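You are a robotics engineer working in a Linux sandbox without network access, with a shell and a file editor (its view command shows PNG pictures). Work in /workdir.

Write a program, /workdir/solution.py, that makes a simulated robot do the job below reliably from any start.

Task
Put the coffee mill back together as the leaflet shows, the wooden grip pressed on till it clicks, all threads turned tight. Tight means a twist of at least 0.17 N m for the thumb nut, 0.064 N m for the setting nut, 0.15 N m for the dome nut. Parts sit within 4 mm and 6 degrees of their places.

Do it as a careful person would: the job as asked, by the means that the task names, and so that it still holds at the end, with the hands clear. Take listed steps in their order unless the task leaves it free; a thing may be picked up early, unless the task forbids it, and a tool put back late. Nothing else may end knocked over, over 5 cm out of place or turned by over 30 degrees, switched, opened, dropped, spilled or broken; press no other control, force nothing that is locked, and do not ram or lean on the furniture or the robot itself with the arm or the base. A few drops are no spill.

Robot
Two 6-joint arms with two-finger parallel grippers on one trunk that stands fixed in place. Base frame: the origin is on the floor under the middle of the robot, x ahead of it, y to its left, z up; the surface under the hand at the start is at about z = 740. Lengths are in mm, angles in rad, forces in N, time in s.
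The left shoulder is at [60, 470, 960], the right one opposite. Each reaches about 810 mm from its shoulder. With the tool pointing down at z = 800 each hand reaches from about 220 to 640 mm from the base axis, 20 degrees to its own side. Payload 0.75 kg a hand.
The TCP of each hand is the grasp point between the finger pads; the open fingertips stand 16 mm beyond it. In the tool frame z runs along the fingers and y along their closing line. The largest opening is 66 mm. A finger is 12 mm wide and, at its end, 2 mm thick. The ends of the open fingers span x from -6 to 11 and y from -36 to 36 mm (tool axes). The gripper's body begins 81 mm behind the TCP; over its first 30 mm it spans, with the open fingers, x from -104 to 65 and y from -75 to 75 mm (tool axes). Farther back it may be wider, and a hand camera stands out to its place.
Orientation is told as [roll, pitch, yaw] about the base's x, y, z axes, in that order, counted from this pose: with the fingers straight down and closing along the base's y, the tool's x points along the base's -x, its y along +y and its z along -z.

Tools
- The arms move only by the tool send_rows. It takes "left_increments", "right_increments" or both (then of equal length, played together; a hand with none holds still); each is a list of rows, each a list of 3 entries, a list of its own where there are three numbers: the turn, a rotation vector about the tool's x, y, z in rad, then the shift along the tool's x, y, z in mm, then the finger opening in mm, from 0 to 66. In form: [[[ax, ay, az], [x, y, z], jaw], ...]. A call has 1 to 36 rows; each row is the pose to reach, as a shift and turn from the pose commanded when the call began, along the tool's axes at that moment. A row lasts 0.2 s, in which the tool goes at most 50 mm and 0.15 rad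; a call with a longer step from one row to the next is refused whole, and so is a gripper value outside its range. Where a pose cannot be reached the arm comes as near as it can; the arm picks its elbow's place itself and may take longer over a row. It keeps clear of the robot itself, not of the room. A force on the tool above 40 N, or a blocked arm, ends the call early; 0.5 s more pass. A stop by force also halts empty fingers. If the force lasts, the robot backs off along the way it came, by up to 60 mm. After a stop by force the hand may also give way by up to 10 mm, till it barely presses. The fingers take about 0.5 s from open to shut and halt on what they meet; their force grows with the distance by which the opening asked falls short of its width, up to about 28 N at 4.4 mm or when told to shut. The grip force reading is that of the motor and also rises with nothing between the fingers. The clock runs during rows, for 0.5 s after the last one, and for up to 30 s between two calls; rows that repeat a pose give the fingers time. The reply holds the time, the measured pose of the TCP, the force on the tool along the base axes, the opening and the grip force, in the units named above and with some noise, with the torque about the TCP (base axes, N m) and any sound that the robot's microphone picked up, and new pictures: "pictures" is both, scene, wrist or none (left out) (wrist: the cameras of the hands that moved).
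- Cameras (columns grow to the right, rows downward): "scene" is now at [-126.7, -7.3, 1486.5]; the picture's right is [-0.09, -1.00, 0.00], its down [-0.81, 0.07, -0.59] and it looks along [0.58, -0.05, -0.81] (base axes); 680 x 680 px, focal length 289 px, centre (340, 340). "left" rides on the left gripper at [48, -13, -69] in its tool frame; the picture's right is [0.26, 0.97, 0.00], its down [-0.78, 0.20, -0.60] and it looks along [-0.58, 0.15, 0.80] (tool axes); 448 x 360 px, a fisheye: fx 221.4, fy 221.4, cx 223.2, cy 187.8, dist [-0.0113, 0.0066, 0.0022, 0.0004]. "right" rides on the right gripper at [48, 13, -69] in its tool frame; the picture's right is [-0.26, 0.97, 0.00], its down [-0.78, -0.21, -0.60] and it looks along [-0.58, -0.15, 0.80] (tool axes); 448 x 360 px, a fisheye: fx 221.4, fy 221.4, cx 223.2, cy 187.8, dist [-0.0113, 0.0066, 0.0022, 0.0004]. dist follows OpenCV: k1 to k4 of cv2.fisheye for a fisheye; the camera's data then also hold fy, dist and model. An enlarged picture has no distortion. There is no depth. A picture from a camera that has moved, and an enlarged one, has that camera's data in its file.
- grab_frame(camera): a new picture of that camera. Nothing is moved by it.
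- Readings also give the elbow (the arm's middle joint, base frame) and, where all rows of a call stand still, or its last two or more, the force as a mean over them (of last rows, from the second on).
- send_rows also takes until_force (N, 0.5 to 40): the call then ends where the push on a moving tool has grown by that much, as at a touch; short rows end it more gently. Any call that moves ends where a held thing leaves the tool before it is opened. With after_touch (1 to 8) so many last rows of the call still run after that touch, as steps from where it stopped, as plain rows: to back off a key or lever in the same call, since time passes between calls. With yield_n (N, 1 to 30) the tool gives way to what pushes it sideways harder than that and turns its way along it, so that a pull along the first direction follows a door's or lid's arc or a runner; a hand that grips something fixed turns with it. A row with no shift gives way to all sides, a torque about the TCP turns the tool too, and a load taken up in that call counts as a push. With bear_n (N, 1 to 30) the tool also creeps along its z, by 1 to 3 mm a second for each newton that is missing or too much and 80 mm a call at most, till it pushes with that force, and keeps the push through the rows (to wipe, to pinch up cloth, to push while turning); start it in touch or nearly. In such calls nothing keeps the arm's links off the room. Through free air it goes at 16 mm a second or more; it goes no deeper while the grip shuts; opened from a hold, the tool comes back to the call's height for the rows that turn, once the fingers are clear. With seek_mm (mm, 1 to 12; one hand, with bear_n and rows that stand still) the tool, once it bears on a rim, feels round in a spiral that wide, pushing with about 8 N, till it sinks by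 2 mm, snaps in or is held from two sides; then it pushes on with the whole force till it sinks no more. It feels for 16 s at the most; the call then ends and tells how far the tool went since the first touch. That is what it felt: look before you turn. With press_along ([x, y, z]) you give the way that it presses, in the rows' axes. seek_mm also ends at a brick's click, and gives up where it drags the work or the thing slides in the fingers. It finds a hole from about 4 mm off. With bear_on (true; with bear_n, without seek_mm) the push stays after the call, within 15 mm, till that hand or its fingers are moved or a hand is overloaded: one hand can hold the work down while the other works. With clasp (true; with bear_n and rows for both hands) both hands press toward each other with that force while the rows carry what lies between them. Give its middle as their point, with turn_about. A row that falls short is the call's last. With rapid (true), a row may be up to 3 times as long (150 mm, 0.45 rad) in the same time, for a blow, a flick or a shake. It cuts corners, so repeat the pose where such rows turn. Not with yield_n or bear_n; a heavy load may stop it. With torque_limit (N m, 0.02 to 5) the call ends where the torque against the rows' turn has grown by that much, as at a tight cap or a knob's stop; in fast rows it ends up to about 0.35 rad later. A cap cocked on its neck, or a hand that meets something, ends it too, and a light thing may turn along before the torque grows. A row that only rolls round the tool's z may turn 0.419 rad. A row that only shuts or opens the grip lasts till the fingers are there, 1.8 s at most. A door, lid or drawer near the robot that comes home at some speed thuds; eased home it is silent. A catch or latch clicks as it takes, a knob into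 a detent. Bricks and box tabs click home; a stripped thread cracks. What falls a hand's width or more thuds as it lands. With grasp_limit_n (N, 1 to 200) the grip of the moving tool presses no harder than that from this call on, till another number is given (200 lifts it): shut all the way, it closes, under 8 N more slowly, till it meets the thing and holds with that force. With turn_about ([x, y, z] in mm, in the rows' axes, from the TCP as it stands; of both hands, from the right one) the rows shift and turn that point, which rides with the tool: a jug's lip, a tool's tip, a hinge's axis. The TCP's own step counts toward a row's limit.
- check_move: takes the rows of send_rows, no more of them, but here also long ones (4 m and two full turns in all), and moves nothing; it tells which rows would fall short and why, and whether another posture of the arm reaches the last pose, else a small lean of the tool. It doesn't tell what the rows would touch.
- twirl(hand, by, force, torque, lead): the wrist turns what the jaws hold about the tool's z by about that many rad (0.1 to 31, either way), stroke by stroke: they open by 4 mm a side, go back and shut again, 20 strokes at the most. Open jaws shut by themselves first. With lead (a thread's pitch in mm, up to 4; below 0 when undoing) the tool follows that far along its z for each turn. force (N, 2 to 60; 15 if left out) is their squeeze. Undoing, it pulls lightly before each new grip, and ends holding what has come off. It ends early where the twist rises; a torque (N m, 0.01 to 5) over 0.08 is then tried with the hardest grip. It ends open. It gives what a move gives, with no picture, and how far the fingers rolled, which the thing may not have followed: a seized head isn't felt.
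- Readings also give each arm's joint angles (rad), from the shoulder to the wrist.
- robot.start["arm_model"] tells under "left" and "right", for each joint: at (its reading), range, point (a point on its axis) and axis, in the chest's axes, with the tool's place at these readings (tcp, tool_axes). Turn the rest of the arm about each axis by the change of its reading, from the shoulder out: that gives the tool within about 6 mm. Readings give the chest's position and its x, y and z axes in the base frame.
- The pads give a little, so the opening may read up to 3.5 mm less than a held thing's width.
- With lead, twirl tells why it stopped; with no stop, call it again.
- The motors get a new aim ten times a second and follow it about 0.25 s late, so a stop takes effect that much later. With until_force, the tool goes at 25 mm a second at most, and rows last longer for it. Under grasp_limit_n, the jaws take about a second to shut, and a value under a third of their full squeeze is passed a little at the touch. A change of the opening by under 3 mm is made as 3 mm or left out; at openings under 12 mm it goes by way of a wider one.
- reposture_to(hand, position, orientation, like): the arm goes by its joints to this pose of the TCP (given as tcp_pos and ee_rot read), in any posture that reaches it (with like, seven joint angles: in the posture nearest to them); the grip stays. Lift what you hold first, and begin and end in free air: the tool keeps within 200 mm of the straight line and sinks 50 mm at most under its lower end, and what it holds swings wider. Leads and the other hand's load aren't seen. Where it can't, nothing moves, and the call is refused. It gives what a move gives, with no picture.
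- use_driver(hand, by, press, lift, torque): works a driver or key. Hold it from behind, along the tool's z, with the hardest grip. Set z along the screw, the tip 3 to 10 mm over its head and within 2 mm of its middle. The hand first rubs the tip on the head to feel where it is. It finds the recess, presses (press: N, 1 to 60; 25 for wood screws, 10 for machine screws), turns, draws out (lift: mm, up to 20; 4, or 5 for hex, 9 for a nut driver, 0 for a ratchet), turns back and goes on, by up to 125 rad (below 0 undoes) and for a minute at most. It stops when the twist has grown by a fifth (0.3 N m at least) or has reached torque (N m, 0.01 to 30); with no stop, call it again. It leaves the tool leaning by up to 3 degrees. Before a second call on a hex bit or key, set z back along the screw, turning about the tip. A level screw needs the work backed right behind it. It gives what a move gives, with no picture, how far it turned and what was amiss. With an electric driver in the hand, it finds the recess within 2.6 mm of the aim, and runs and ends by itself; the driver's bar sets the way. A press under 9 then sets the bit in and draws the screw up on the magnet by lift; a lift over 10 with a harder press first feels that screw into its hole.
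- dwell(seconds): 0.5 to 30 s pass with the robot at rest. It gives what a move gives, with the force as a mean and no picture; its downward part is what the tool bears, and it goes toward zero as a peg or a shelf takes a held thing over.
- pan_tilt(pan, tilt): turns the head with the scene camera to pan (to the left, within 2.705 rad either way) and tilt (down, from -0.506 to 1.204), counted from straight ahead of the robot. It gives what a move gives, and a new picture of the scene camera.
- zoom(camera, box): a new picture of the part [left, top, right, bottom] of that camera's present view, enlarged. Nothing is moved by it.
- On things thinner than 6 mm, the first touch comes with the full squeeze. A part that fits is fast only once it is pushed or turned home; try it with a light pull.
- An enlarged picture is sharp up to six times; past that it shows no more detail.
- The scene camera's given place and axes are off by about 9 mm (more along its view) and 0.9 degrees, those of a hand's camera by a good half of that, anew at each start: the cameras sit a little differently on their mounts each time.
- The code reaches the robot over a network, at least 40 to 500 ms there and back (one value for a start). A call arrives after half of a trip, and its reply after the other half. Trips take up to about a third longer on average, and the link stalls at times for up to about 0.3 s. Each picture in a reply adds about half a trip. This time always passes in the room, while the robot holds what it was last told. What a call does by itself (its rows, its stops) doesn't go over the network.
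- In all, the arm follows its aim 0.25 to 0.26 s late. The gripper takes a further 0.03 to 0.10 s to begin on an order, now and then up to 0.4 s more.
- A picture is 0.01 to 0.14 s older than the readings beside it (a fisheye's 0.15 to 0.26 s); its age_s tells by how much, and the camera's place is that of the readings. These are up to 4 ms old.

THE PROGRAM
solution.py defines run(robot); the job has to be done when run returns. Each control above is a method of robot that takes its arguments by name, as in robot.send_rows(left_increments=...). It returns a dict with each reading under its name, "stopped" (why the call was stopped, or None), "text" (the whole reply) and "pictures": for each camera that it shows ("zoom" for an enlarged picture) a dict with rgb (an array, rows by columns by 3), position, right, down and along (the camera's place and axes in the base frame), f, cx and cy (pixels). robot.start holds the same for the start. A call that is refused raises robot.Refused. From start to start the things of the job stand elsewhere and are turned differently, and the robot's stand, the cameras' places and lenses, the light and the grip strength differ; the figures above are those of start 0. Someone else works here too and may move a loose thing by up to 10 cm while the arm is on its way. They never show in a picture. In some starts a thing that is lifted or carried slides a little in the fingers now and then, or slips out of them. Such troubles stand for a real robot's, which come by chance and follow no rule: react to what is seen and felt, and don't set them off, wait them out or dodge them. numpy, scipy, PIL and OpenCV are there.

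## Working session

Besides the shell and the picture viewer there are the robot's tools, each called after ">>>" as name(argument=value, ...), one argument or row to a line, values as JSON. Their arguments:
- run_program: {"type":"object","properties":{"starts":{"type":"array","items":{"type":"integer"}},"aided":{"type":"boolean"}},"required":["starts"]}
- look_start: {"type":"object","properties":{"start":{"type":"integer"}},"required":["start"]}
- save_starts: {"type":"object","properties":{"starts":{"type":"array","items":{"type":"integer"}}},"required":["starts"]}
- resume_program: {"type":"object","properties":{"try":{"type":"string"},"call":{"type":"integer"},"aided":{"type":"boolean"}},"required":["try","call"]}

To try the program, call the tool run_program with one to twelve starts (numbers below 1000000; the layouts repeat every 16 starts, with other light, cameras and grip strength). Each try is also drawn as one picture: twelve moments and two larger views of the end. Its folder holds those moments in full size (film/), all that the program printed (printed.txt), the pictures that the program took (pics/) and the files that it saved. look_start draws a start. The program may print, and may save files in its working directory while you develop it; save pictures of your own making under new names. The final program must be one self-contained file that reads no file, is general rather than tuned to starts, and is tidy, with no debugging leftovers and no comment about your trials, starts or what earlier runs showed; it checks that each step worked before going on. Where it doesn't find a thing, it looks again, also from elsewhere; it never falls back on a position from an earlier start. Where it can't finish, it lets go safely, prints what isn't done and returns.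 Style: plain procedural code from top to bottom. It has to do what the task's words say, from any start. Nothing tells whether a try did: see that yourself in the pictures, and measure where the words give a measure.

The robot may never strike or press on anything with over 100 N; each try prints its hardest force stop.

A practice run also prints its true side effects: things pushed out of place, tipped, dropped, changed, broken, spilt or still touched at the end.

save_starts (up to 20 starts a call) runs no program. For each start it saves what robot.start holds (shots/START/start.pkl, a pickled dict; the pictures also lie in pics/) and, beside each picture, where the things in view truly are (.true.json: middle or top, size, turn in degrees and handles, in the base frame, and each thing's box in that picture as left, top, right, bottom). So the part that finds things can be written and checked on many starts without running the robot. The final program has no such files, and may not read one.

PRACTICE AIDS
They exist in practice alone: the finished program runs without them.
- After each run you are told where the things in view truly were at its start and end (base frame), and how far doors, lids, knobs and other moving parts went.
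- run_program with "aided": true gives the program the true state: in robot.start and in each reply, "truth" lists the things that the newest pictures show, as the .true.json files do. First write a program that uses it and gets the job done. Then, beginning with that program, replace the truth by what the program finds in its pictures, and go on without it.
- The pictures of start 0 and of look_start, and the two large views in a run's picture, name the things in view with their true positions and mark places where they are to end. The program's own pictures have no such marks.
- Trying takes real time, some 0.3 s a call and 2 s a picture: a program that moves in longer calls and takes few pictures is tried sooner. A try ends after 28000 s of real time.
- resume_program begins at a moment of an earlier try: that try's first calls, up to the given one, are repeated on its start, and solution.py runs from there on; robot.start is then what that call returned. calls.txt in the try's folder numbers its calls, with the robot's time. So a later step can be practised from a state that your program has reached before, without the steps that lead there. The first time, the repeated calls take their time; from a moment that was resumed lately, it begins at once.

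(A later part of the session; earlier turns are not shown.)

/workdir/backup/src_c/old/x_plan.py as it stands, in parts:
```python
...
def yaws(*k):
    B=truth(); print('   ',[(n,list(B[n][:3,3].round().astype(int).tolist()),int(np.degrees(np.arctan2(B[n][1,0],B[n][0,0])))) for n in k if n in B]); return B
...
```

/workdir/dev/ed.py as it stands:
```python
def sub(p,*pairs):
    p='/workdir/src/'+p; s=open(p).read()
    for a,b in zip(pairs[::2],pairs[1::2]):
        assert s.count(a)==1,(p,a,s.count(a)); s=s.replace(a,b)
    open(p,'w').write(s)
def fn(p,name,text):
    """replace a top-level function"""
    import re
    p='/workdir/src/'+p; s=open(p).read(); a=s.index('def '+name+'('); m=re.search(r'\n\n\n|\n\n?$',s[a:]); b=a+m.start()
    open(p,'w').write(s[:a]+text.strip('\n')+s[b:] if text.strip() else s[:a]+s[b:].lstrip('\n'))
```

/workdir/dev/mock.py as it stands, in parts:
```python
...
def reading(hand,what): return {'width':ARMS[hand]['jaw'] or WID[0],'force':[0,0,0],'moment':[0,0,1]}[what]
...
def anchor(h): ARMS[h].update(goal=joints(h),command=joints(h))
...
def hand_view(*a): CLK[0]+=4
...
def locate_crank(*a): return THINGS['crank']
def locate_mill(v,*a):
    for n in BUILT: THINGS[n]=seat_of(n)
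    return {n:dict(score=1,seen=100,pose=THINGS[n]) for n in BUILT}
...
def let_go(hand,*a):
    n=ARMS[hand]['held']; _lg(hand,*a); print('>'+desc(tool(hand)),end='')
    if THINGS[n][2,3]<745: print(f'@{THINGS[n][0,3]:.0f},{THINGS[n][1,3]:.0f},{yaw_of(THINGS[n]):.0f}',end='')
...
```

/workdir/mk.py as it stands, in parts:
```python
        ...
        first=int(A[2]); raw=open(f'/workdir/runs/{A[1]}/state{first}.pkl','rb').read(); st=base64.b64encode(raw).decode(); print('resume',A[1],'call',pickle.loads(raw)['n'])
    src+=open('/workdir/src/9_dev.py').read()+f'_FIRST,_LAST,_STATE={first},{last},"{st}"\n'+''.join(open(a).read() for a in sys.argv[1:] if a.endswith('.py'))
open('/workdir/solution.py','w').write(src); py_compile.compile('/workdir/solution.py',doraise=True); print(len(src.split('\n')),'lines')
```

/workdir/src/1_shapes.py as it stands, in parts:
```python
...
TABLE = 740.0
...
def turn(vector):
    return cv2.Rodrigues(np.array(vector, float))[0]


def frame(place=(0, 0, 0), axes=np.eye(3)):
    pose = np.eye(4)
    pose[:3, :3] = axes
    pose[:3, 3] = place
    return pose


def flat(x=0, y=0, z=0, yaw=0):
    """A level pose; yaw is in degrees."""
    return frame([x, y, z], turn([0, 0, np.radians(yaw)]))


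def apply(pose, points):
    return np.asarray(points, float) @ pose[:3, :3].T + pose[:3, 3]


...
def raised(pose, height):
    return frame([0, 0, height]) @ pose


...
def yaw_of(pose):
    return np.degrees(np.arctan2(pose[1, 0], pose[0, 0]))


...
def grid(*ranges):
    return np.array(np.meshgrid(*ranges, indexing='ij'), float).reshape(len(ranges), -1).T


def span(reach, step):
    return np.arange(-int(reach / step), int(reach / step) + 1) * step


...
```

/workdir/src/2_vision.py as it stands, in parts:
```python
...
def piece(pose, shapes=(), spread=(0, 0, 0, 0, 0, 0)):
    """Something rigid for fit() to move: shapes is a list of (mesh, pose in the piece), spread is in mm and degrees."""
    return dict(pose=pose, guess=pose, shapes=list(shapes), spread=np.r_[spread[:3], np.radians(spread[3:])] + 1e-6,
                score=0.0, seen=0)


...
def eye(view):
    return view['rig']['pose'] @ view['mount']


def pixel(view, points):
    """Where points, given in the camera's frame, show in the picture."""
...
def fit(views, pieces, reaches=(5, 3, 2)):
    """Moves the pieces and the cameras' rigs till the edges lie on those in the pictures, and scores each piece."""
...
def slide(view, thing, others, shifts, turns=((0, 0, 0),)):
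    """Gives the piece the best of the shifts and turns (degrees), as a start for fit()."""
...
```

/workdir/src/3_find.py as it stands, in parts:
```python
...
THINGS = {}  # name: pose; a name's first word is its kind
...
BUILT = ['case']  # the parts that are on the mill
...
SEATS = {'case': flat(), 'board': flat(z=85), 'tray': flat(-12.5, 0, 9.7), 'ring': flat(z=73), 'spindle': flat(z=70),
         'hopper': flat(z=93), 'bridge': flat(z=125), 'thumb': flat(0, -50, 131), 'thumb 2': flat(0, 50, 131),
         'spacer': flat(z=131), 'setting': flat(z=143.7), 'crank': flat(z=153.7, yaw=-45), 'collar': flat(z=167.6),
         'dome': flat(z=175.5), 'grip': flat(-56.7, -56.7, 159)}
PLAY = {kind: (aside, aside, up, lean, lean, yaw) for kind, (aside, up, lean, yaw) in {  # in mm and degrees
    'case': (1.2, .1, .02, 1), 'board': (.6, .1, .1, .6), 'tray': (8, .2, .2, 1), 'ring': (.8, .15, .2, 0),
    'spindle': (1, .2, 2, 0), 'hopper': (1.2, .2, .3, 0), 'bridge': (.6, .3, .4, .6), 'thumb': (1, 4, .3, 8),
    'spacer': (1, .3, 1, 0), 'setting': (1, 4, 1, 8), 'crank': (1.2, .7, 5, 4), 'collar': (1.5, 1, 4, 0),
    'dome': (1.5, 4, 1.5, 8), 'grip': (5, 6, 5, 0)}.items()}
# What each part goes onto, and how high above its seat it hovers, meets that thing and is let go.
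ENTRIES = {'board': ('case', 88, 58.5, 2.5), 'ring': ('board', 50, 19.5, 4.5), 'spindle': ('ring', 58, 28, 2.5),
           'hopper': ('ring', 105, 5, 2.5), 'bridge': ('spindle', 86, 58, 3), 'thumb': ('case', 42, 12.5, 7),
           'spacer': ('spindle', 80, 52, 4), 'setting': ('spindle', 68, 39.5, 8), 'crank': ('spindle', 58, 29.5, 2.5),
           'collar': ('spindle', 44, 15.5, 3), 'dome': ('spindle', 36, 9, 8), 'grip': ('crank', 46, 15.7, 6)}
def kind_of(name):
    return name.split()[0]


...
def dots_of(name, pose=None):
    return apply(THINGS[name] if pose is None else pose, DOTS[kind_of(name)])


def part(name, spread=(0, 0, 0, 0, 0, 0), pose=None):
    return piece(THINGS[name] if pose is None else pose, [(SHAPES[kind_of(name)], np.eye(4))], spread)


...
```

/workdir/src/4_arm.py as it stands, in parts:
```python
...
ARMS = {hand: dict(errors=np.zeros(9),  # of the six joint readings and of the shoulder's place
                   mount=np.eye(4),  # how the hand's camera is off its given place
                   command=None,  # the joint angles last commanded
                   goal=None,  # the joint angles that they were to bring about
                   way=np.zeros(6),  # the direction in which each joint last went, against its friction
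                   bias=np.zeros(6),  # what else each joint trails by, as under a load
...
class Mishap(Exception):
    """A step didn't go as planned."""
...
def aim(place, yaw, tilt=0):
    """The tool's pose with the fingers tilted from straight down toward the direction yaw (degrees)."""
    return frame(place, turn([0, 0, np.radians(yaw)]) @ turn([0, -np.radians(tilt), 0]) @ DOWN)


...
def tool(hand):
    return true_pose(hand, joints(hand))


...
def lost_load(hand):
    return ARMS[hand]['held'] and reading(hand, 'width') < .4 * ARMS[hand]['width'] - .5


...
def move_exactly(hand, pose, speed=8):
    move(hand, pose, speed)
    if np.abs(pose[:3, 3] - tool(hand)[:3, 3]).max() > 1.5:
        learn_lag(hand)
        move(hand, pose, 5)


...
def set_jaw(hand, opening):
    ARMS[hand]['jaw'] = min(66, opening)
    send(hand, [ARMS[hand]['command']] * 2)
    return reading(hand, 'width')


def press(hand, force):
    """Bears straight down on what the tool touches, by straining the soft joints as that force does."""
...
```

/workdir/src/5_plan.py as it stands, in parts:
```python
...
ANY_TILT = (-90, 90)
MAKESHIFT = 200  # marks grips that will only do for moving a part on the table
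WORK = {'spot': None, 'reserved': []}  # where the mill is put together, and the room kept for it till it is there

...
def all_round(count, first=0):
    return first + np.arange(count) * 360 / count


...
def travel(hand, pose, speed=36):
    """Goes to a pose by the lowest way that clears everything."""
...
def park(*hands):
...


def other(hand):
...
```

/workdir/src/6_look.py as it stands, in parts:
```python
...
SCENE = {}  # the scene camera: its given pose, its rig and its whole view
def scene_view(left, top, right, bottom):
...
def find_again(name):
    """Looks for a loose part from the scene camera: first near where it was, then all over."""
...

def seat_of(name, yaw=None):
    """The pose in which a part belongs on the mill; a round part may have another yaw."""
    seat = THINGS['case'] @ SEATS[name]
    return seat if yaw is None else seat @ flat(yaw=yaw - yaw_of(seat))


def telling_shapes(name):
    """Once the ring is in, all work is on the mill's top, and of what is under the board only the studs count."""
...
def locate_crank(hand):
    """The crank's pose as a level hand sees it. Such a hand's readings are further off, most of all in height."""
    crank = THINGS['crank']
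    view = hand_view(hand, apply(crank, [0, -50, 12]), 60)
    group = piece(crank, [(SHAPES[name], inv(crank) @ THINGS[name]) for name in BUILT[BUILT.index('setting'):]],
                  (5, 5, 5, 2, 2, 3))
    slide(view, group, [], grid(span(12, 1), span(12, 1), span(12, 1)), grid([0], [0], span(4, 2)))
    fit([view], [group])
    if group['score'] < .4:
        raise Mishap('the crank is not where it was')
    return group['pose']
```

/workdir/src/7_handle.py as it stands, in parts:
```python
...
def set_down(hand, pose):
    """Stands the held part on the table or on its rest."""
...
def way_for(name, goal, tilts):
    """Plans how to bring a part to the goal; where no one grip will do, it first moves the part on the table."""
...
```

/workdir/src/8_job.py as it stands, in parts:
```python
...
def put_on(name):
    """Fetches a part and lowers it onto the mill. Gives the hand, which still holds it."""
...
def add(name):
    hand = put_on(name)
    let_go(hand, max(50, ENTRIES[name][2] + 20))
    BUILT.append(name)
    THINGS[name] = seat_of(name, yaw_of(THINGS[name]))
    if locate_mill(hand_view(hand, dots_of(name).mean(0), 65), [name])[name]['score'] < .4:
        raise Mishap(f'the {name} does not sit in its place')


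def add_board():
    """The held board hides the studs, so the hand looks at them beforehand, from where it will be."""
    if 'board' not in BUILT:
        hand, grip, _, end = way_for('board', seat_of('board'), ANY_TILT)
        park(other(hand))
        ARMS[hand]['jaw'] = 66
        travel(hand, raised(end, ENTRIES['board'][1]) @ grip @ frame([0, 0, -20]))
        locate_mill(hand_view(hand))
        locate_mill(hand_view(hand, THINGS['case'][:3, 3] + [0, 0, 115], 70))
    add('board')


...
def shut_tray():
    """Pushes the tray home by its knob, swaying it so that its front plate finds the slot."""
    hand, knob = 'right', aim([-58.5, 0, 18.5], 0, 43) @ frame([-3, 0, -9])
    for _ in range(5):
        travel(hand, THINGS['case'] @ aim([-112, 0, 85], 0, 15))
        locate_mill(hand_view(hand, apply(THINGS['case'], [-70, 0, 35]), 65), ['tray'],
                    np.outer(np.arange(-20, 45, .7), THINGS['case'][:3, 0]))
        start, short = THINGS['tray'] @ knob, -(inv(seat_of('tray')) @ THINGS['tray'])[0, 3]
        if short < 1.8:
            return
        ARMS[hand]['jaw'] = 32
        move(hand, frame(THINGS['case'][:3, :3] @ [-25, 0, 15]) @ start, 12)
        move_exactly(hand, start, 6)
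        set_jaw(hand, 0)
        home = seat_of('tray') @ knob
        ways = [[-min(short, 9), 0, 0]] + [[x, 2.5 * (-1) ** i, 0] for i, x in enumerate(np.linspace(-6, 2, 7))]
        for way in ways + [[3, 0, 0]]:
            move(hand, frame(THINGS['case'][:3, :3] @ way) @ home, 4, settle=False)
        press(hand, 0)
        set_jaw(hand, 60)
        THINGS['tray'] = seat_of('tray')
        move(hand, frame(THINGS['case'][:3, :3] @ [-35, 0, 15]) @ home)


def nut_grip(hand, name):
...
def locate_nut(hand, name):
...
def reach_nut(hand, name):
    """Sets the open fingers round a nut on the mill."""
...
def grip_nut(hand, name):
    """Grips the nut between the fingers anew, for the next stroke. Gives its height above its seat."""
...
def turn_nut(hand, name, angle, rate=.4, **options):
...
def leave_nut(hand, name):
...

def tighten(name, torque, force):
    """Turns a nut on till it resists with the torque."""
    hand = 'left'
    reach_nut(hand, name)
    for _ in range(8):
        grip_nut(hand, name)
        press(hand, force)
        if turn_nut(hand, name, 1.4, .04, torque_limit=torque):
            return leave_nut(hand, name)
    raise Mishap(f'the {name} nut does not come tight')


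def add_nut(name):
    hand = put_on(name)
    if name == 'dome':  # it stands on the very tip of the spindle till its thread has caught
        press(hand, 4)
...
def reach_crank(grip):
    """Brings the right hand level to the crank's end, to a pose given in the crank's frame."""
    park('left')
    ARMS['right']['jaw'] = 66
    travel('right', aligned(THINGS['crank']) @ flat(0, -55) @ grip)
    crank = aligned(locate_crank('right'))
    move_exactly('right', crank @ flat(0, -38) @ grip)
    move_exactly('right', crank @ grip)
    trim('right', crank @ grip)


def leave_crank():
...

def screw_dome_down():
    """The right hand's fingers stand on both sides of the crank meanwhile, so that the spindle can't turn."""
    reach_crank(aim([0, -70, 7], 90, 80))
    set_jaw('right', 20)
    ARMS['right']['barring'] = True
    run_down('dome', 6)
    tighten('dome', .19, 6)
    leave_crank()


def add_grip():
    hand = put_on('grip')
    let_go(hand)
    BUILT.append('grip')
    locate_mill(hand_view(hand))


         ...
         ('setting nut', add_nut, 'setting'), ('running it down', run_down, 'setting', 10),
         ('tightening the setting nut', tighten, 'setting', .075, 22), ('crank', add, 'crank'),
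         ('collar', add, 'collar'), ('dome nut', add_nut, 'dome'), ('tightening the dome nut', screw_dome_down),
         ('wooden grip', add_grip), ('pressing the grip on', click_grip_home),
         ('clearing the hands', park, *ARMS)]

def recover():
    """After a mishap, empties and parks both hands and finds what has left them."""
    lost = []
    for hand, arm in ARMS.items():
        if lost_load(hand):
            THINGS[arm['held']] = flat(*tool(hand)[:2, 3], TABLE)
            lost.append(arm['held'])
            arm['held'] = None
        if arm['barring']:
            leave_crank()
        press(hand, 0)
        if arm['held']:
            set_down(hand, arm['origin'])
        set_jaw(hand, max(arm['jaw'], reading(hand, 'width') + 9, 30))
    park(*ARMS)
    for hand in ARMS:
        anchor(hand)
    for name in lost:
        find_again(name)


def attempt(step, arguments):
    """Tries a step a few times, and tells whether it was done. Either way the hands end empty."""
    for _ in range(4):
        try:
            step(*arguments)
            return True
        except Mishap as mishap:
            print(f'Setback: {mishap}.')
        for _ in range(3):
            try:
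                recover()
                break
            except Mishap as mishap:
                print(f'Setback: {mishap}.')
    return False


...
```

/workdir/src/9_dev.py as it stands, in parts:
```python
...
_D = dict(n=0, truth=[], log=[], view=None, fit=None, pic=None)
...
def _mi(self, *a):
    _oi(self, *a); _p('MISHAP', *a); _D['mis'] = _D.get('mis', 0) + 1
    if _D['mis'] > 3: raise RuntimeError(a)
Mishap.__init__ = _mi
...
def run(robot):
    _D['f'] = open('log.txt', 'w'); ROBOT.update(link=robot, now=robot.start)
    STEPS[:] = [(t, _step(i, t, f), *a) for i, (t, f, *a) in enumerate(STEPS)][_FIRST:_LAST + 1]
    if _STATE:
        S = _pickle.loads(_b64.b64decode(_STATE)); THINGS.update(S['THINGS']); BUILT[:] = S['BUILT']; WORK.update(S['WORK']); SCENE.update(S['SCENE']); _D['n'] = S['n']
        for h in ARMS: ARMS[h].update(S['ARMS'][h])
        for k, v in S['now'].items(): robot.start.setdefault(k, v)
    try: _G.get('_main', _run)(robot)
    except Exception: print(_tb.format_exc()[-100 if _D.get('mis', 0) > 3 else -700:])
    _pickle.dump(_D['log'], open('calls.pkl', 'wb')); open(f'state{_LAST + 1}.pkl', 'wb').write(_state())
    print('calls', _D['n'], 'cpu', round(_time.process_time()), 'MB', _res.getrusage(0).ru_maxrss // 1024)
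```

```bash
cd /workdir && cat > /tmp/e.py <<'E'
exec(open('/workdir/dev/ed.py').read())
sub('3_find.py',"flat(z=153.7, yaw=-45)","flat(z=153.7, yaw=-62)","flat(-56.7, -56.7, 159)","flat(-70.8, -37.7, 159)","'tray': (8, .2, .2, 1)","'tray': (20, .2, .2, 2)","'grip': (5, 6, 5, 0)","'grip': (1, 4, 2, 0)")
fn('6_look.py','seat_of','''
def seat_of(name, yaw=None):
    """The pose in which a part belongs on the mill; a round part may have another yaw."""
    seat = THINGS['crank'] @ flat(0, -80.2, 5.3) if name == 'grip' else THINGS['case'] @ SEATS[name]
    return seat if yaw is None else seat @ flat(yaw=yaw - yaw_of(seat))
''')
fn('6_look.py','locate_mill','''
def locate_mill(view, loose=(), shifts=grid(span(3, .3), span(3, .3), [0]), yaws=(0,), reach=15):
    """Fits the mill to a picture, as a whole and then part by part, and gives the parts' pieces.

    The mill may be off by the reach, and the loose parts by any of the shifts and yaws.
    """
    within = {name: inv(THINGS['case']) @ THINGS[name] for name in BUILT}
    mill = piece(flat(*THINGS['case'][:2, 3], TABLE, yaw_of(THINGS['case'])),
                 [(shape, within[name]) for name in BUILT if name not in loose for shape in telling_shapes(name)],
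                 (reach / 4, reach / 4, 2, .3, .3, reach / 8))
    hiding, aside = [part(name) for name in loose], span(reach, .5 + reach / 75)
    slide(view, mill, hiding, grid(aside, aside, (-2, 0, 2)), grid([0], [0], span(reach - 12, reach / 10)))
    fit([view], [mill, *hiding], (5, 3))
    if mill['score'] < .4:
        raise Mishap('the mill is not where it was')
    THINGS.update({name: mill['pose'] @ within[name] for name in BUILT})
    pieces = {name: piece(THINGS[name], [(shape, np.eye(4)) for shape in telling_shapes(name)], PLAY[kind_of(name)])
              for name in BUILT}
    for name in loose:
        others = [piece(pieces[key]['pose'], pieces[key]['shapes']) for key in BUILT if key != name]
        slide(view, pieces[name], others, shifts, grid([0], [0], yaws))
    for name, thing in pieces.items():
        thing['guess'] = seat_of(name, yaw_of(thing['pose']))
    fit([view], list(pieces.values()))
    THINGS.update({name: thing['pose'] for name, thing in pieces.items()})
    return pieces


def survey():
    """Finds the mill, and the way that its crank points, from the scene camera."""
    park(*ARMS)
    at = pixel(SCENE['view'], apply(inv(eye(SCENE['view'])), THINGS['case'][:3, 3] + [0, 0, 110]))
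    view, loose = scene_view(*at - 58, *at + 58), [name for name in BUILT if name == 'crank']
    pieces = locate_mill(view, loose, grid([0], [0], span(4, 2)), all_round(120), 45)
    if any(pieces[name]['score'] < .5 for name in loose):
        raise Mishap('the crank is not on the spindle')
''')
sub('6_look.py',"group['score'] < .4","group['score'] < .5")
fn('8_job.py','add','''
def check_seated(hand, name, lowest, highest):
    """Looks, from several sides if need be, whether a part that was let go sits within these heights over its seat."""
    BUILT.append(name)
    place, yaw = tool(hand), yaw_of(THINGS[name])
    shifts = grid(span(2.5, .5), span(2.5, .5), np.arange(lowest, highest + .1, .5))
    for aside in ([0, 0, 0], [-20, 0, -20], [0, 30, -20], [0, -30, -20]):
        if any(aside):
            ARMS[hand]['jaw'] = 66
            travel(hand, place @ frame(aside))
        THINGS[name] = seat_of(name, yaw)
        seen = locate_mill(hand_view(hand, dots_of(name).mean(0), 65), [name], shifts)[name]
        if seen['score'] > .5 and lowest - 2 < (inv(seat_of(name)) @ seen['pose'])[2, 3] < highest + 2:
            return
    BUILT.remove(name)
    WORK['strays'].append(name)
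    raise Mishap(f'the {name} does not sit in its place')


def add(name):
    hand = put_on(name)
    let_go(hand, max(50, ENTRIES[name][2] + 20))
    check_seated(hand, name, 0, 7 * (name == 'grip'))
''')
fn('8_job.py','add_board','''
def add_board():
    """The held board hides the studs, so the hand looks at them beforehand, from where it will be."""
    hand, grip, _, end = way_for('board', seat_of('board'), ANY_TILT)
    park(other(hand))
    ARMS[hand]['jaw'] = 66
    travel(hand, raised(end, ENTRIES['board'][1]) @ grip @ frame([0, 0, -20]))
    locate_mill(hand_view(hand))
    locate_mill(hand_view(hand, THINGS['case'][:3, 3] + [0, 0, 115], 70))
    add('board')
''')
sub('5_plan.py',"WORK = {'spot': None, 'reserved': []}  # where the mill is put together, and the room kept for it till it is there",
"""WORK = dict(spot=None,  # where the mill is put together
            reserved=[],  # the room kept for it till it is there
            strays=[])  # parts that have to be looked for""")
sub('8_job.py',"""        locate_mill(hand_view(hand, apply(THINGS['case'], [-70, 0, 35]), 65), ['tray'],
                    np.outer(np.arange(-20, 45, .7), THINGS['case'][:3, 0]))
        start, short = THINGS['tray'] @ knob, -(inv(seat_of('tray')) @ THINGS['tray'])[0, 3]
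        if short < 1.8:
""","""        short = -(inv(seat_of('tray')) @ THINGS['tray'])[0, 3]
        shifts = grid(np.arange(short - 58, short + 4, .7), span(5, 1), [0]) @ THINGS['case'][:3, :3].T
        seen = locate_mill(hand_view(hand, apply(THINGS['case'], [-70, 0, 35]), 65), ['tray'], shifts)['tray']
        start, short = THINGS['tray'] @ knob, -(inv(seat_of('tray')) @ THINGS['tray'])[0, 3]
        if seen['score'] < .5:
            continue
        if short < 1.8:
""","""[-35, 0, 15]) @ home)
""","""[-35, 0, 15]) @ home)
    raise Mishap('the tray does not shut')
""","""    BUILT.append(name)
    THINGS[name] = raised(seat_of(name, yaw_of(THINGS[name])), 6)
    locate_nut(hand, name)
""","""    check_seated(hand, name, 4, 8)
""")
fn('8_job.py','tighten','''
def tighten(name, torque, force):
    """Turns a nut on till it has twice stopped the wrist with the torque, pushing harder with each new grip."""
    hand = 'left'
    reach_nut(hand, name)
    for more in range(8):
        grip_nut(hand, name)
        for angle, rate, limit in ((5.2, .2, .05), (1.4, .04, torque), (1.4, .04, torque)):
            press(hand, force + more)
            if not turn_nut(hand, name, angle, rate, torque_limit=limit):
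                break
        else:
            return leave_nut(hand, name)
    raise Mishap(f'the {name} nut does not come tight')
''')
fn('8_job.py','screw_dome_down','''
def bring_crank_round():
    """Turns the spindle on by the dome nut till the crank points at the right arm."""
    for _ in range(6):
        survey()
        angle = np.radians((yaw_of(THINGS['crank']) - yaw_of(WORK['spot'] @ SEATS['crank']) + 14) % 360 - 14)
        if angle < .25:
            return
        reach_nut('left', 'dome')
        for share in [1] if angle < 4.4 else [.5, .5]:
            grip_nut('left', 'dome')
            press('left', 4)
            turn_nut('left', 'dome', share * (angle - .05))
        leave_nut('left', 'dome')
    raise Mishap('the crank does not turn with the dome nut')


def tighten_dome():
    """The right hand's fingers stand on both sides of the crank meanwhile, so that the spindle can't turn."""
    bring_crank_round()
    reach_crank(aim([0, -70, 7], 90, 80))
    set_jaw('right', 20)
    tighten('dome', .18, 6)
    leave_crank()
''')
sub('8_job.py',"""    move_exactly('right', crank @ flat(0, -38) @ grip)
""","""    move_exactly('right', crank @ flat(0, -38) @ grip)
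    ARMS['right']['barring'] = True
""")
fn('8_job.py','add_grip','''
def add_grip():
    bring_crank_round()
    add('grip')
''')
sub('8_job.py',"('tightening the dome nut', screw_dome_down),\n         ","('running it down', run_down, 'dome', 7),\n         ('tightening the dome nut', tighten_dome), ","tighten, 'setting', .075, 22","tighten, 'setting', .066, 15")
fn('8_job.py','recover','''
def recover():
    """After a mishap, empties and parks both hands and finds the mill and the parts that went astray."""
    for hand, arm in ARMS.items():
        if lost_load(hand):
            THINGS[arm['held']] = flat(*tool(hand)[:2, 3], TABLE)
            WORK['strays'].append(arm['held'])
            arm['held'] = None
        if arm['barring']:
            leave_crank()
        press(hand, 0)
        if arm['held']:
            set_down(hand, arm['origin'])
        set_jaw(hand, max(arm['jaw'], reading(hand, 'width') + 9, 30))
    park(*ARMS)
    for hand in ARMS:
        anchor(hand)
    if 'board' in BUILT:
        survey()
    while WORK['strays']:
        find_again(WORK['strays'][-1])
        WORK['strays'].pop()
''')
fn('8_job.py','attempt','''
def attempt(step, arguments):
    """Tries a step a few times, and tells whether it was done. Either way the hands end empty."""
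    for _ in range(4):
        if succeeds(step, *arguments):
            return True
        if not any(succeeds(recover) for _ in range(3)):
            break
    return False
''')
sub('8_job.py',"def attempt(",'''def succeeds(action, *arguments):
    try:
        action(*arguments)
    except Mishap as mishap:
        print(f'Setback: {mishap}.')
        return False
    return True


def attempt(''')
sub('9_dev.py',"if _D['mis'] > 3: raise","if _D['mis'] > 6: raise","_D.get('mis', 0) > 3","_D.get('mis', 0) > 6")
E
python3 /tmp/e.py; sed -i "s/^def locate_crank.*/&\ndef survey(): park(*ARMS)/; s/    for n in BUILT: THINGS\[n\]=seat_of(n)/    for n in BUILT: THINGS[n]=raised(seat_of(n),2.1*(kind_of(n) in FLATS and len(a)>1 and a[1][0,2]>3))/" dev/mock.py; python3 dev/mock.py 9 2 c 2>&1 | tail -12 | cut -c1-200; ./mk.py
```

```text
  NEAR left setting -11.8 [251.78  23.77 873.85]
  NEAR left setting -1.9 [ 340.  390. 1020.]
 crank:r:az84/t-12v [-54  36   0]>az-242/t-12 collar:r:az16/t-0v [18  9  0]>az60/t0 dome:r:az50/t-0v [-18  -9   0]>az-82/t1  NEAR left dome 0.7 [260.76   2.89 921.82]
  NEAR left dome -0.2 [260.76   2.89 921.82]
  NEAR left dome 0.9 [260.94   2.46 923.55]
  NEAR left dome -1.6 [258.83   7.38 903.19]
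  NEAR left dome -1.6 [258.83   7.38 903.19]
  NEAR left dome -0.8 [258.83   7.38 903.19]
  NEAR left dome -0.8 [258.83   7.38 948.19]
 grip:r:az10/t-0v [18  9  0]>az58/t0  NEAR right grip -2.0 [304.68 -74.94 915.7 ]

   sim 1750s calls 830 cpu 16
1920 lines
```

>>> run_program(
  starts=[18,19,22,24,26,27,28,30],
  aided=true,
)

```text
start 18: the program ran to its end; ended at 2921 s after 1811 calls; force stops 0; side effects: none; picture: runs/048_start18/film.png
truly, at the start (base frame, mm): mill case middle [613.0, -55.0, 812.0], turned -96.0 degrees; grounds tray middle [397.0, 10.0, 757.0], turned -90.0 degrees; top board middle [652.0, 161.0, 754.0], turned -74.0 degrees; burr ring middle [575.0, -182.0, 752.0], turned -120.0 degrees; burr spindle middle [554.0, -264.0, 797.0], turned -82.0 degrees; red hopper middle [676.0, -207.0, 756.0], turned -84.0 degrees; iron bridge middle [498.0, -115.0, 753.0], turned -96.0 degrees; white spacer middle [551.0, 168.0, 746.0], turned -92.0 degrees; mill crank middle [444.0, -109.0, 761.0], turned -96.0 degrees; brass collar middle [466.0, -366.0, 744.0], turned -89.0 degrees; thumb nut middle [426.0, 77.0, 746.0], turned -59.0 degrees; thumb nut middle [331.0, 108.0, 746.0], turned -122.0 degrees; setting nut middle [552.0, 273.0, 745.0], turned -106.0 degrees; dome nut middle [445.0, -201.0, 749.0], turned -108.0 degrees; wooden grip middle [578.0, -353.0, 759.0], turned -110.0 degrees; bridge rest middle [471.0, -112.0, 745.0], turned -96.0 degrees
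truly, at the end (base frame, mm): mill case middle [270.0, 3.0, 812.0], turned -1.0 degrees; grounds tray middle [269.0, -10.0, 767.0], turned -1.0 degrees; top board middle [271.0, 2.0, 829.0], turned 179.0 degrees; burr ring middle [271.0, 2.0, 825.0], turned -155.0 degrees; red hopper middle [272.0, 0.0, 849.0], turned -40.0 degrees; iron bridge middle [271.0, 3.0, 868.0], turned 178.0 degrees; mill crank middle [290.0, -30.0, 904.0], turned -60.0 degrees; thumb nut middle [220.0, 4.0, 877.0], turned -107.0 degrees; thumb nut middle [320.0, 2.0, 877.0], turned -138.0 degrees; setting nut middle [271.0, 3.0, 888.0], turned 72.0 degrees; dome nut middle [271.0, 3.0, 925.0], turned -79.0 degrees; wooden grip middle [292.0, -91.0, 753.0], turned -23.0 degrees; blue xylophone bar middle [445.0, 440.0, 745.0], turned -92.0 degrees; red xylophone bar middle [501.0, 440.0, 745.0], turned -87.0 degrees; pink xylophone bar middle [557.0, 440.0, 745.0], turned -93.0 degrees; yellow xylophone bar middle [613.0, 440.0, 745.0], turned -89.0 degrees
Setback: the crank does not sit in its place.
Setback: the grip does not sit in its place.
Setback: the grip is nowhere to be seen.
Setback: the grip is nowhere to be seen.
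Setback: the grip is nowhere to be seen.
Not done: wooden grip, pressing the grip on, clearing the hands.
calls 1811 cpu 68 MB 307

start 19: the program ran to its end; ended at 2534 s after 1830 calls; force stops 0; side effects: none; picture: runs/048_start19/film.png
truly, at the start (base frame, mm): mill case middle [645.0, -58.0, 812.0], turned -100.0 degrees; grounds tray middle [484.0, 92.0, 757.0], turned -81.0 degrees; top board middle [660.0, 106.0, 754.0], turned -85.0 degrees; burr ring middle [574.0, -189.0, 752.0], turned -89.0 degrees; burr spindle middle [578.0, -248.0, 797.0], turned -74.0 degrees; red hopper middle [672.0, -227.0, 756.0], turned -94.0 degrees; iron bridge middle [492.0, -149.0, 753.0], turned -62.0 degrees; white spacer middle [524.0, 161.0, 746.0], turned -100.0 degrees; mill crank middle [444.0, -173.0, 761.0], turned -62.0 degrees; brass collar middle [414.0, -328.0, 744.0], turned -66.0 degrees; thumb nut middle [588.0, 244.0, 746.0], turned -98.0 degrees; thumb nut middle [429.0, 261.0, 746.0], turned -58.0 degrees; setting nut middle [526.0, 248.0, 745.0], turned -71.0 degrees; dome nut middle [568.0, -348.0, 749.0], turned -77.0 degrees; wooden grip middle [577.0, -299.0, 759.0], turned -69.0 degrees; bridge rest middle [468.0, -161.0, 745.0], turned -62.0 degrees
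truly, at the end (base frame, mm): mill case middle [282.0, 4.0, 812.0], turned -7.0 degrees; grounds tray middle [281.0, -9.0, 767.0], turned -7.0 degrees; top board middle [282.0, 3.0, 829.0], turned 173.0 degrees; burr ring middle [282.0, 4.0, 825.0], turned -38.0 degrees; burr spindle middle [283.0, 4.0, 867.0], turned 112.0 degrees; red hopper middle [281.0, 4.0, 849.0], turned -44.0 degrees; iron bridge middle [282.0, 4.0, 868.0], turned 173.0 degrees; white spacer middle [283.0, 4.0, 877.0], turned -132.0 degrees; mill crank middle [300.0, -30.0, 904.0], turned -64.0 degrees; brass collar middle [283.0, 5.0, 911.0], turned -14.0 degrees; thumb nut middle [332.0, -2.0, 877.0], turned 80.0 degrees; thumb nut middle [233.0, 9.0, 878.0], turned 151.0 degrees; setting nut middle [283.0, 4.0, 889.0], turned 57.0 degrees; dome nut middle [283.0, 4.0, 925.0], turned -113.0 degrees; wooden grip middle [319.0, -67.0, 919.0], turned -27.0 degrees; blue xylophone bar middle [445.0, 440.0, 745.0], turned -92.0 degrees
Setback: the crank does not sit in its place.
Setback: the crank does not sit in its place.
Setback: the crank is not where it was.
The mill is together.
calls 1830 cpu 61 MB 282

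start 22: the program ran to its end; ended at 442 s after 262 calls; force stops 0; side effects: none; picture: runs/048_start22/film.png
truly, at the start (base frame, mm): mill case middle [658.0, -57.0, 812.0], turned -92.0 degrees; grounds tray middle [462.0, 29.0, 757.0], turned -84.0 degrees; top board middle [692.0, 156.0, 754.0], turned -88.0 degrees; burr ring middle [538.0, -196.0, 752.0], turned -70.0 degrees; burr spindle middle [521.0, -269.0, 797.0], turned -58.0 degrees; red hopper middle [641.0, -196.0, 756.0], turned -77.0 degrees; iron bridge middle [427.0, -162.0, 753.0], turned -56.0 degrees; white spacer middle [459.0, 127.0, 746.0], turned -79.0 degrees; mill crank middle [382.0, -192.0, 761.0], turned -56.0 degrees; brass collar middle [564.0, -404.0, 744.0], turned -124.0 degrees; thumb nut middle [396.0, 98.0, 746.0], turned -122.0 degrees; thumb nut middle [550.0, 247.0, 746.0], turned -84.0 degrees; setting nut middle [591.0, 182.0, 745.0], turned -74.0 degrees; dome nut middle [518.0, -325.0, 749.0], turned -59.0 degrees; wooden grip middle [653.0, -345.0, 759.0], turned -81.0 degrees; bridge rest middle [405.0, -177.0, 745.0], turned -56.0 degrees
truly, at the end (base frame, mm): mill case middle [267.0, 63.0, 812.0], turned -7.0 degrees; grounds tray middle [261.0, -52.0, 762.0], turned 2.0 degrees; top board middle [267.0, 63.0, 829.0], turned 173.0 degrees; burr ring middle [538.0, -196.0, 752.0], turned -70.0 degrees; burr spindle middle [521.0, -269.0, 797.0], turned -58.0 degrees; red hopper middle [641.0, -199.0, 756.0], turned -78.0 degrees; iron bridge middle [427.0, -162.0, 753.0], turned -56.0 degrees; white spacer middle [459.0, 127.0, 746.0], turned -79.0 degrees; mill crank middle [382.0, -192.0, 761.0], turned -56.0 degrees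; brass collar middle [564.0, -404.0, 744.0], turned -124.0 degrees; thumb nut middle [396.0, 98.0, 746.0], turned -122.0 degrees; thumb nut middle [550.0, 247.0, 746.0], turned -84.0 degrees; setting nut middle [591.0, 182.0, 745.0], turned -74.0 degrees; dome nut middle [518.0, -325.0, 749.0], turned -59.0 degrees; wooden grip middle [653.0, -345.0, 759.0], turned -81.0 degrees; blue xylophone bar middle [445.0, 440.0, 745.0], turned -92.0 degrees
Setback: the case left the fingers.
Setback: the mill is not where it was.
Setback: the mill is not where it was.
Setback: the mill is not where it was.
Setback: the mill is not where it was.
Not done: shutting the tray, burr ring, spindle, hopper, bridge, first thumb nut, running it down, second thumb nut, running it down, tightening the second thumb nut, tightening the first thumb nut, spacer, setting nut, running it down, tightening the setting nut, crank, collar, dome nut, running it down, tightening the dome nut, wooden grip, pressing the grip on, clearing the hands.
calls 262 cpu 18 MB 282

start 24: the program ran to its end; ended at 1641 s after 1167 calls; force stops 0; side effects: none; picture: runs/048_start24/film.png
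truly, at the start (base frame, mm): mill case middle [578.0, -54.0, 812.0], turned -97.0 degrees; grounds tray middle [472.0, 68.0, 757.0], turned -96.0 degrees; top board middle [646.0, 149.0, 754.0], turned -73.0 degrees; burr ring middle [573.0, -178.0, 752.0], turned -86.0 degrees; burr spindle middle [595.0, -263.0, 797.0], turned -79.0 degrees; red hopper middle [675.0, -202.0, 756.0], turned -89.0 degrees; iron bridge middle [497.0, -220.0, 753.0], turned -112.0 degrees; white spacer middle [472.0, 163.0, 746.0], turned -63.0 degrees; mill crank middle [448.0, -199.0, 761.0], turned -112.0 degrees; brass collar middle [589.0, -382.0, 744.0], turned -82.0 degrees; thumb nut middle [394.0, 150.0, 746.0], turned -121.0 degrees; thumb nut middle [433.0, 222.0, 746.0], turned -109.0 degrees; setting nut middle [610.0, 268.0, 745.0], turned -80.0 degrees; dome nut middle [419.0, -307.0, 749.0], turned -114.0 degrees; wooden grip middle [517.0, -325.0, 759.0], turned -93.0 degrees; bridge rest middle [472.0, -210.0, 745.0], turned -112.0 degrees
truly, at the end (base frame, mm): mill case middle [278.0, 8.0, 812.0], turned 0.0 degrees; grounds tray middle [278.0, -5.0, 767.0], turned 0.0 degrees; top board middle [278.0, 7.0, 829.0], turned 180.0 degrees; burr ring middle [277.0, 7.0, 825.0], turned 166.0 degrees; burr spindle middle [279.0, 8.0, 867.0], turned 50.0 degrees; red hopper middle [277.0, 6.0, 850.0], turned -45.0 degrees; iron bridge middle [279.0, 8.0, 869.0], turned 179.0 degrees; mill crank middle [491.0, -203.0, 754.0], turned 153.0 degrees; brass collar middle [589.0, -382.0, 744.0], turned -82.0 degrees; thumb nut middle [228.0, 8.0, 880.0], turned -150.0 degrees; thumb nut middle [328.0, 7.0, 877.0], turned 31.0 degrees; setting nut middle [279.0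, 8.0, 889.0], turned -17.0 degrees; dome nut middle [419.0, -307.0, 749.0], turned -114.0 degrees; wooden grip middle [517.0, -325.0, 759.0], turned -93.0 degrees; blue xylophone bar middle [445.0, 440.0, 745.0], turned -92.0 degrees; red xylophone bar middle [501.0, 440.0, 745.0], turned -87.0 degrees
Setback: stopped in row 8 (right hand): the held thing left the tool; the commanded pose is now the measured one.
Setback: no hand can get at the crank.
Setback: no hand can get at the crank.
Setback: no hand can get at the crank.
Not done: crank, collar, dome nut, running it down, tightening the dome nut, wooden grip, pressing the grip on, clearing the hands.
calls 1167 cpu 41 MB 297

start 26: the program ran to its end; ended at 1829 s after 1274 calls; force stops 0; side effects: none; picture: runs/048_start26/film.png
truly, at the start (base frame, mm): mill case middle [625.0, -56.0, 812.0], turned -96.0 degrees; grounds tray middle [400.0, -29.0, 757.0], turned -77.0 degrees; top board middle [680.0, 160.0, 754.0], turned -70.0 degrees; burr ring middle [573.0, -211.0, 752.0], turned -76.0 degrees; burr spindle middle [502.0, -219.0, 797.0], turned -106.0 degrees; red hopper middle [669.0, -239.0, 756.0], turned -92.0 degrees; iron bridge middle [422.0, -189.0, 753.0], turned -115.0 degrees; white spacer middle [483.0, 168.0, 746.0], turned -109.0 degrees; mill crank middle [374.0, -165.0, 761.0], turned -115.0 degrees; brass collar middle [482.0, -323.0, 744.0], turned -109.0 degrees; thumb nut middle [477.0, 92.0, 746.0], turned -67.0 degrees; thumb nut middle [466.0, 263.0, 746.0], turned -88.0 degrees; setting nut middle [533.0, 255.0, 745.0], turned -84.0 degrees; dome nut middle [605.0, -363.0, 749.0], turned -63.0 degrees; wooden grip middle [658.0, -339.0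, 759.0], turned -89.0 degrees; bridge rest middle [398.0, -177.0, 745.0], turned -115.0 degrees
truly, at the end (base frame, mm): mill case middle [273.0, 15.0, 812.0], turned 3.0 degrees; grounds tray middle [273.0, 3.0, 767.0], turned 3.0 degrees; top board middle [274.0, 15.0, 829.0], turned -177.0 degrees; burr ring middle [274.0, 15.0, 825.0], turned -179.0 degrees; burr spindle middle [273.0, 15.0, 867.0], turned 142.0 degrees; red hopper middle [275.0, 15.0, 849.0], turned 14.0 degrees; iron bridge middle [274.0, 15.0, 868.0], turned -177.0 degrees; mill crank middle [289.0, -15.0, 896.0], turned -61.0 degrees; brass collar middle [482.0, -323.0, 744.0], turned -109.0 degrees; thumb nut middle [223.0, 13.0, 877.0], turned -110.0 degrees; thumb nut middle [323.0, 18.0, 877.0], turned -110.0 degrees; setting nut middle [273.0, 15.0, 889.0], turned 109.0 degrees; dome nut middle [605.0, -363.0, 749.0], turned -63.0 degrees; wooden grip middle [658.0, -339.0, 759.0], turned -89.0 degrees; blue xylophone bar middle [445.0, 440.0, 745.0], turned -92.0 degrees; red xylophone bar middle [501.0, 440.0, 745.0], turned -87.0 degrees
Setback: the crank does not sit in its place.
Setback: the crank is nowhere to be seen.
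Setback: the crank is nowhere to be seen.
Setback: the crank is nowhere to be seen.
Not done: crank, collar, dome nut, running it down, tightening the dome nut, wooden grip, pressing the grip on, clearing the hands.
calls 1274 cpu 68 MB 304

start 27: the program ran to its end; ended at 2496 s after 1731 calls; force stops 0; side effects: none; picture: runs/048_start27/film.png
truly, at the start (base frame, mm): mill case middle [617.0, -64.0, 812.0], turned -90.0 degrees; grounds tray middle [438.0, 64.0, 757.0], turned -65.0 degrees; top board middle [685.0, 107.0, 754.0], turned -120.0 degrees; burr ring middle [579.0, -222.0, 752.0], turned -75.0 degrees; burr spindle middle [517.0, -133.0, 797.0], turned -85.0 degrees; red hopper middle [682.0, -190.0, 756.0], turned -93.0 degrees; iron bridge middle [453.0, -163.0, 753.0], turned -67.0 degrees; white spacer middle [468.0, 162.0, 746.0], turned -106.0 degrees; mill crank middle [403.0, -184.0, 761.0], turned -67.0 degrees; brass collar middle [339.0, -269.0, 744.0], turned -102.0 degrees; thumb nut middle [509.0, 241.0, 746.0], turned -84.0 degrees; thumb nut middle [410.0, 191.0, 746.0], turned -87.0 degrees; setting nut middle [621.0, 253.0, 745.0], turned -110.0 degrees; dome nut middle [458.0, -271.0, 749.0], turned -57.0 degrees; wooden grip middle [636.0, -304.0, 759.0], turned -116.0 degrees; bridge rest middle [428.0, -174.0, 745.0], turned -67.0 degrees
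truly, at the end (base frame, mm): mill case middle [254.0, 23.0, 812.0], turned -1.0 degrees; grounds tray middle [255.0, 10.0, 767.0], turned -1.0 degrees; top board middle [254.0, 23.0, 829.0], turned 179.0 degrees; burr ring middle [255.0, 24.0, 825.0], turned -61.0 degrees; burr spindle middle [255.0, 23.0, 867.0], turned -14.0 degrees; red hopper middle [256.0, 24.0, 849.0], turned -55.0 degrees; iron bridge middle [255.0, 23.0, 868.0], turned 178.0 degrees; white spacer middle [254.0, 24.0, 877.0], turned -93.0 degrees; mill crank middle [271.0, -12.0, 904.0], turned -65.0 degrees; brass collar middle [255.0, 24.0, 911.0], turned -57.0 degrees; thumb nut middle [204.0, 24.0, 877.0], turned -129.0 degrees; thumb nut middle [304.0, 22.0, 877.0], turned -110.0 degrees; setting nut middle [255.0, 23.0, 889.0], turned -99.0 degrees; dome nut middle [255.0, 23.0, 925.0], turned -30.0 degrees; wooden grip middle [289.0, -49.0, 919.0], turned -58.0 degrees; blue xylophone bar middle [445.0, 440.0, 745.0], turned -92.0 degrees
Setback: stopped in row 6 (right hand): the held thing left the tool; the commanded pose is now the measured one.
Setback: stopped in row 10 (right hand): the held thing left the tool; the commanded pose is now the measured one.
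The mill is together.
calls 1731 cpu 60 MB 282

start 28: the program ran to its end; ended at 2478 s after 1648 calls; force stops 0; side effects: none; picture: runs/048_start28/film.png
truly, at the start (base frame, mm): mill case middle [645.0, -52.0, 812.0], turned -80.0 degrees; grounds tray middle [410.0, 35.0, 757.0], turned -56.0 degrees; top board middle [692.0, 123.0, 754.0], turned -82.0 degrees; burr ring middle [580.0, -210.0, 752.0], turned -63.0 degrees; burr spindle middle [542.0, -276.0, 797.0], turned -98.0 degrees; red hopper middle [678.0, -191.0, 756.0], turned -92.0 degrees; iron bridge middle [490.0, -160.0, 753.0], turned -95.0 degrees; white spacer middle [528.0, 121.0, 746.0], turned -86.0 degrees; mill crank middle [436.0, -154.0, 761.0], turned -95.0 degrees; brass collar middle [516.0, -356.0, 744.0], turned -99.0 degrees; thumb nut middle [561.0, 175.0, 746.0], turned -94.0 degrees; thumb nut middle [380.0, 164.0, 746.0], turned -91.0 degrees; setting nut middle [534.0, 273.0, 745.0], turned -93.0 degrees; dome nut middle [571.0, -349.0, 749.0], turned -95.0 degrees; wooden grip middle [619.0, -285.0, 759.0], turned -108.0 degrees; bridge rest middle [463.0, -157.0, 745.0], turned -95.0 degrees
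truly, at the end (base frame, mm): mill case middle [256.0, 12.0, 812.0], turned -1.0 degrees; grounds tray middle [256.0, -1.0, 767.0], turned -1.0 degrees; top board middle [256.0, 13.0, 829.0], turned 179.0 degrees; burr ring middle [256.0, 13.0, 825.0], turned 91.0 degrees; burr spindle middle [256.0, 13.0, 867.0], turned -166.0 degrees; red hopper middle [258.0, 12.0, 849.0], turned -48.0 degrees; iron bridge middle [256.0, 13.0, 868.0], turned 179.0 degrees; mill crank middle [276.0, -21.0, 904.0], turned -60.0 degrees; brass collar middle [256.0, 13.0, 912.0], turned -36.0 degrees; thumb nut middle [206.0, 13.0, 877.0], turned -132.0 degrees; thumb nut middle [306.0, 11.0, 877.0], turned -105.0 degrees; setting nut middle [257.0, 13.0, 889.0], turned 148.0 degrees; dome nut middle [257.0, 12.0, 925.0], turned -63.0 degrees; wooden grip middle [296.0, -57.0, 918.0], turned -77.0 degrees; blue xylophone bar middle [445.0, 440.0, 745.0], turned -92.0 degrees; red xylophone bar middle [501.0, 440.0, 745.0], turned -87.0 degrees
Setback: the collar does not sit in the fingers as it should.
Setback: the crank is not where it was.
Setback: the crank is not where it was.
Setback: the crank is not where it was.
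Setback: the grip did not click.
Not done: pressing the grip on, clearing the hands.
calls 1648 cpu 62 MB 282

start 30: the program ran to its end; ended at 2798 s after 1722 calls; force stops 0; side effects: none; picture: runs/048_start30/film.png
truly, at the start (base frame, mm): mill case middle [651.0, -39.0, 812.0], turned -86.0 degrees; grounds tray middle [498.0, 39.0, 757.0], turned -84.0 degrees; top board middle [696.0, 151.0, 754.0], turned -122.0 degrees; burr ring middle [572.0, -187.0, 752.0], turned -92.0 degrees; burr spindle middle [527.0, -268.0, 797.0], turned -115.0 degrees; red hopper middle [665.0, -230.0, 756.0], turned -104.0 degrees; iron bridge middle [500.0, -144.0, 753.0], turned -93.0 degrees; white spacer middle [388.0, 99.0, 746.0], turned -64.0 degrees; mill crank middle [446.0, -141.0, 761.0], turned -93.0 degrees; brass collar middle [465.0, -352.0, 744.0], turned -92.0 degrees; thumb nut middle [537.0, 115.0, 746.0], turned -123.0 degrees; thumb nut middle [461.0, 175.0, 746.0], turned -103.0 degrees; setting nut middle [531.0, 251.0, 745.0], turned -112.0 degrees; dome nut middle [578.0, -332.0, 749.0], turned -126.0 degrees; wooden grip middle [704.0, -348.0, 759.0], turned -76.0 degrees; bridge rest middle [473.0, -143.0, 745.0], turned -93.0 degrees
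truly, at the end (base frame, mm): mill case middle [274.0, 15.0, 812.0], turned 1.0 degrees; grounds tray middle [274.0, 3.0, 767.0], turned 1.0 degrees; top board middle [274.0, 15.0, 829.0], turned -180.0 degrees; burr ring middle [275.0, 16.0, 825.0], turned -108.0 degrees; burr spindle middle [276.0, 17.0, 867.0], turned 149.0 degrees; red hopper middle [274.0, 16.0, 849.0], turned -61.0 degrees; iron bridge middle [275.0, 16.0, 868.0], turned -180.0 degrees; mill crank middle [295.0, -17.0, 905.0], turned -60.0 degrees; thumb nut middle [324.0, 16.0, 877.0], turned -163.0 degrees; thumb nut middle [224.0, 15.0, 877.0], turned -93.0 degrees; setting nut middle [276.0, 17.0, 889.0], turned 93.0 degrees; dome nut middle [276.0, 17.0, 925.0], turned -111.0 degrees; wooden grip middle [662.0, -300.0, 753.0], turned -113.0 degrees; blue xylophone bar middle [445.0, 440.0, 745.0], turned -92.0 degrees; red xylophone bar middle [501.0, 440.0, 745.0], turned -87.0 degrees; pink xylophone bar middle [557.0, 440.0, 745.0], turned -93.0 degrees
Setback: stopped in row 6 (right hand): the held thing left the tool; the commanded pose is now the measured one.
Setback: the crank is not where it was.
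Setback: the crank is not where it was.
Setback: the crank is not where it was.
Setback: the grip is nowhere to be seen.
Setback: the grip is nowhere to be seen.
or(a)
                      ^^^^^^^^^^^^^^^^^^^^^
RuntimeError: ('the grip is nowhere to be seen',)

calls 1722 cpu 73 MB 309
```

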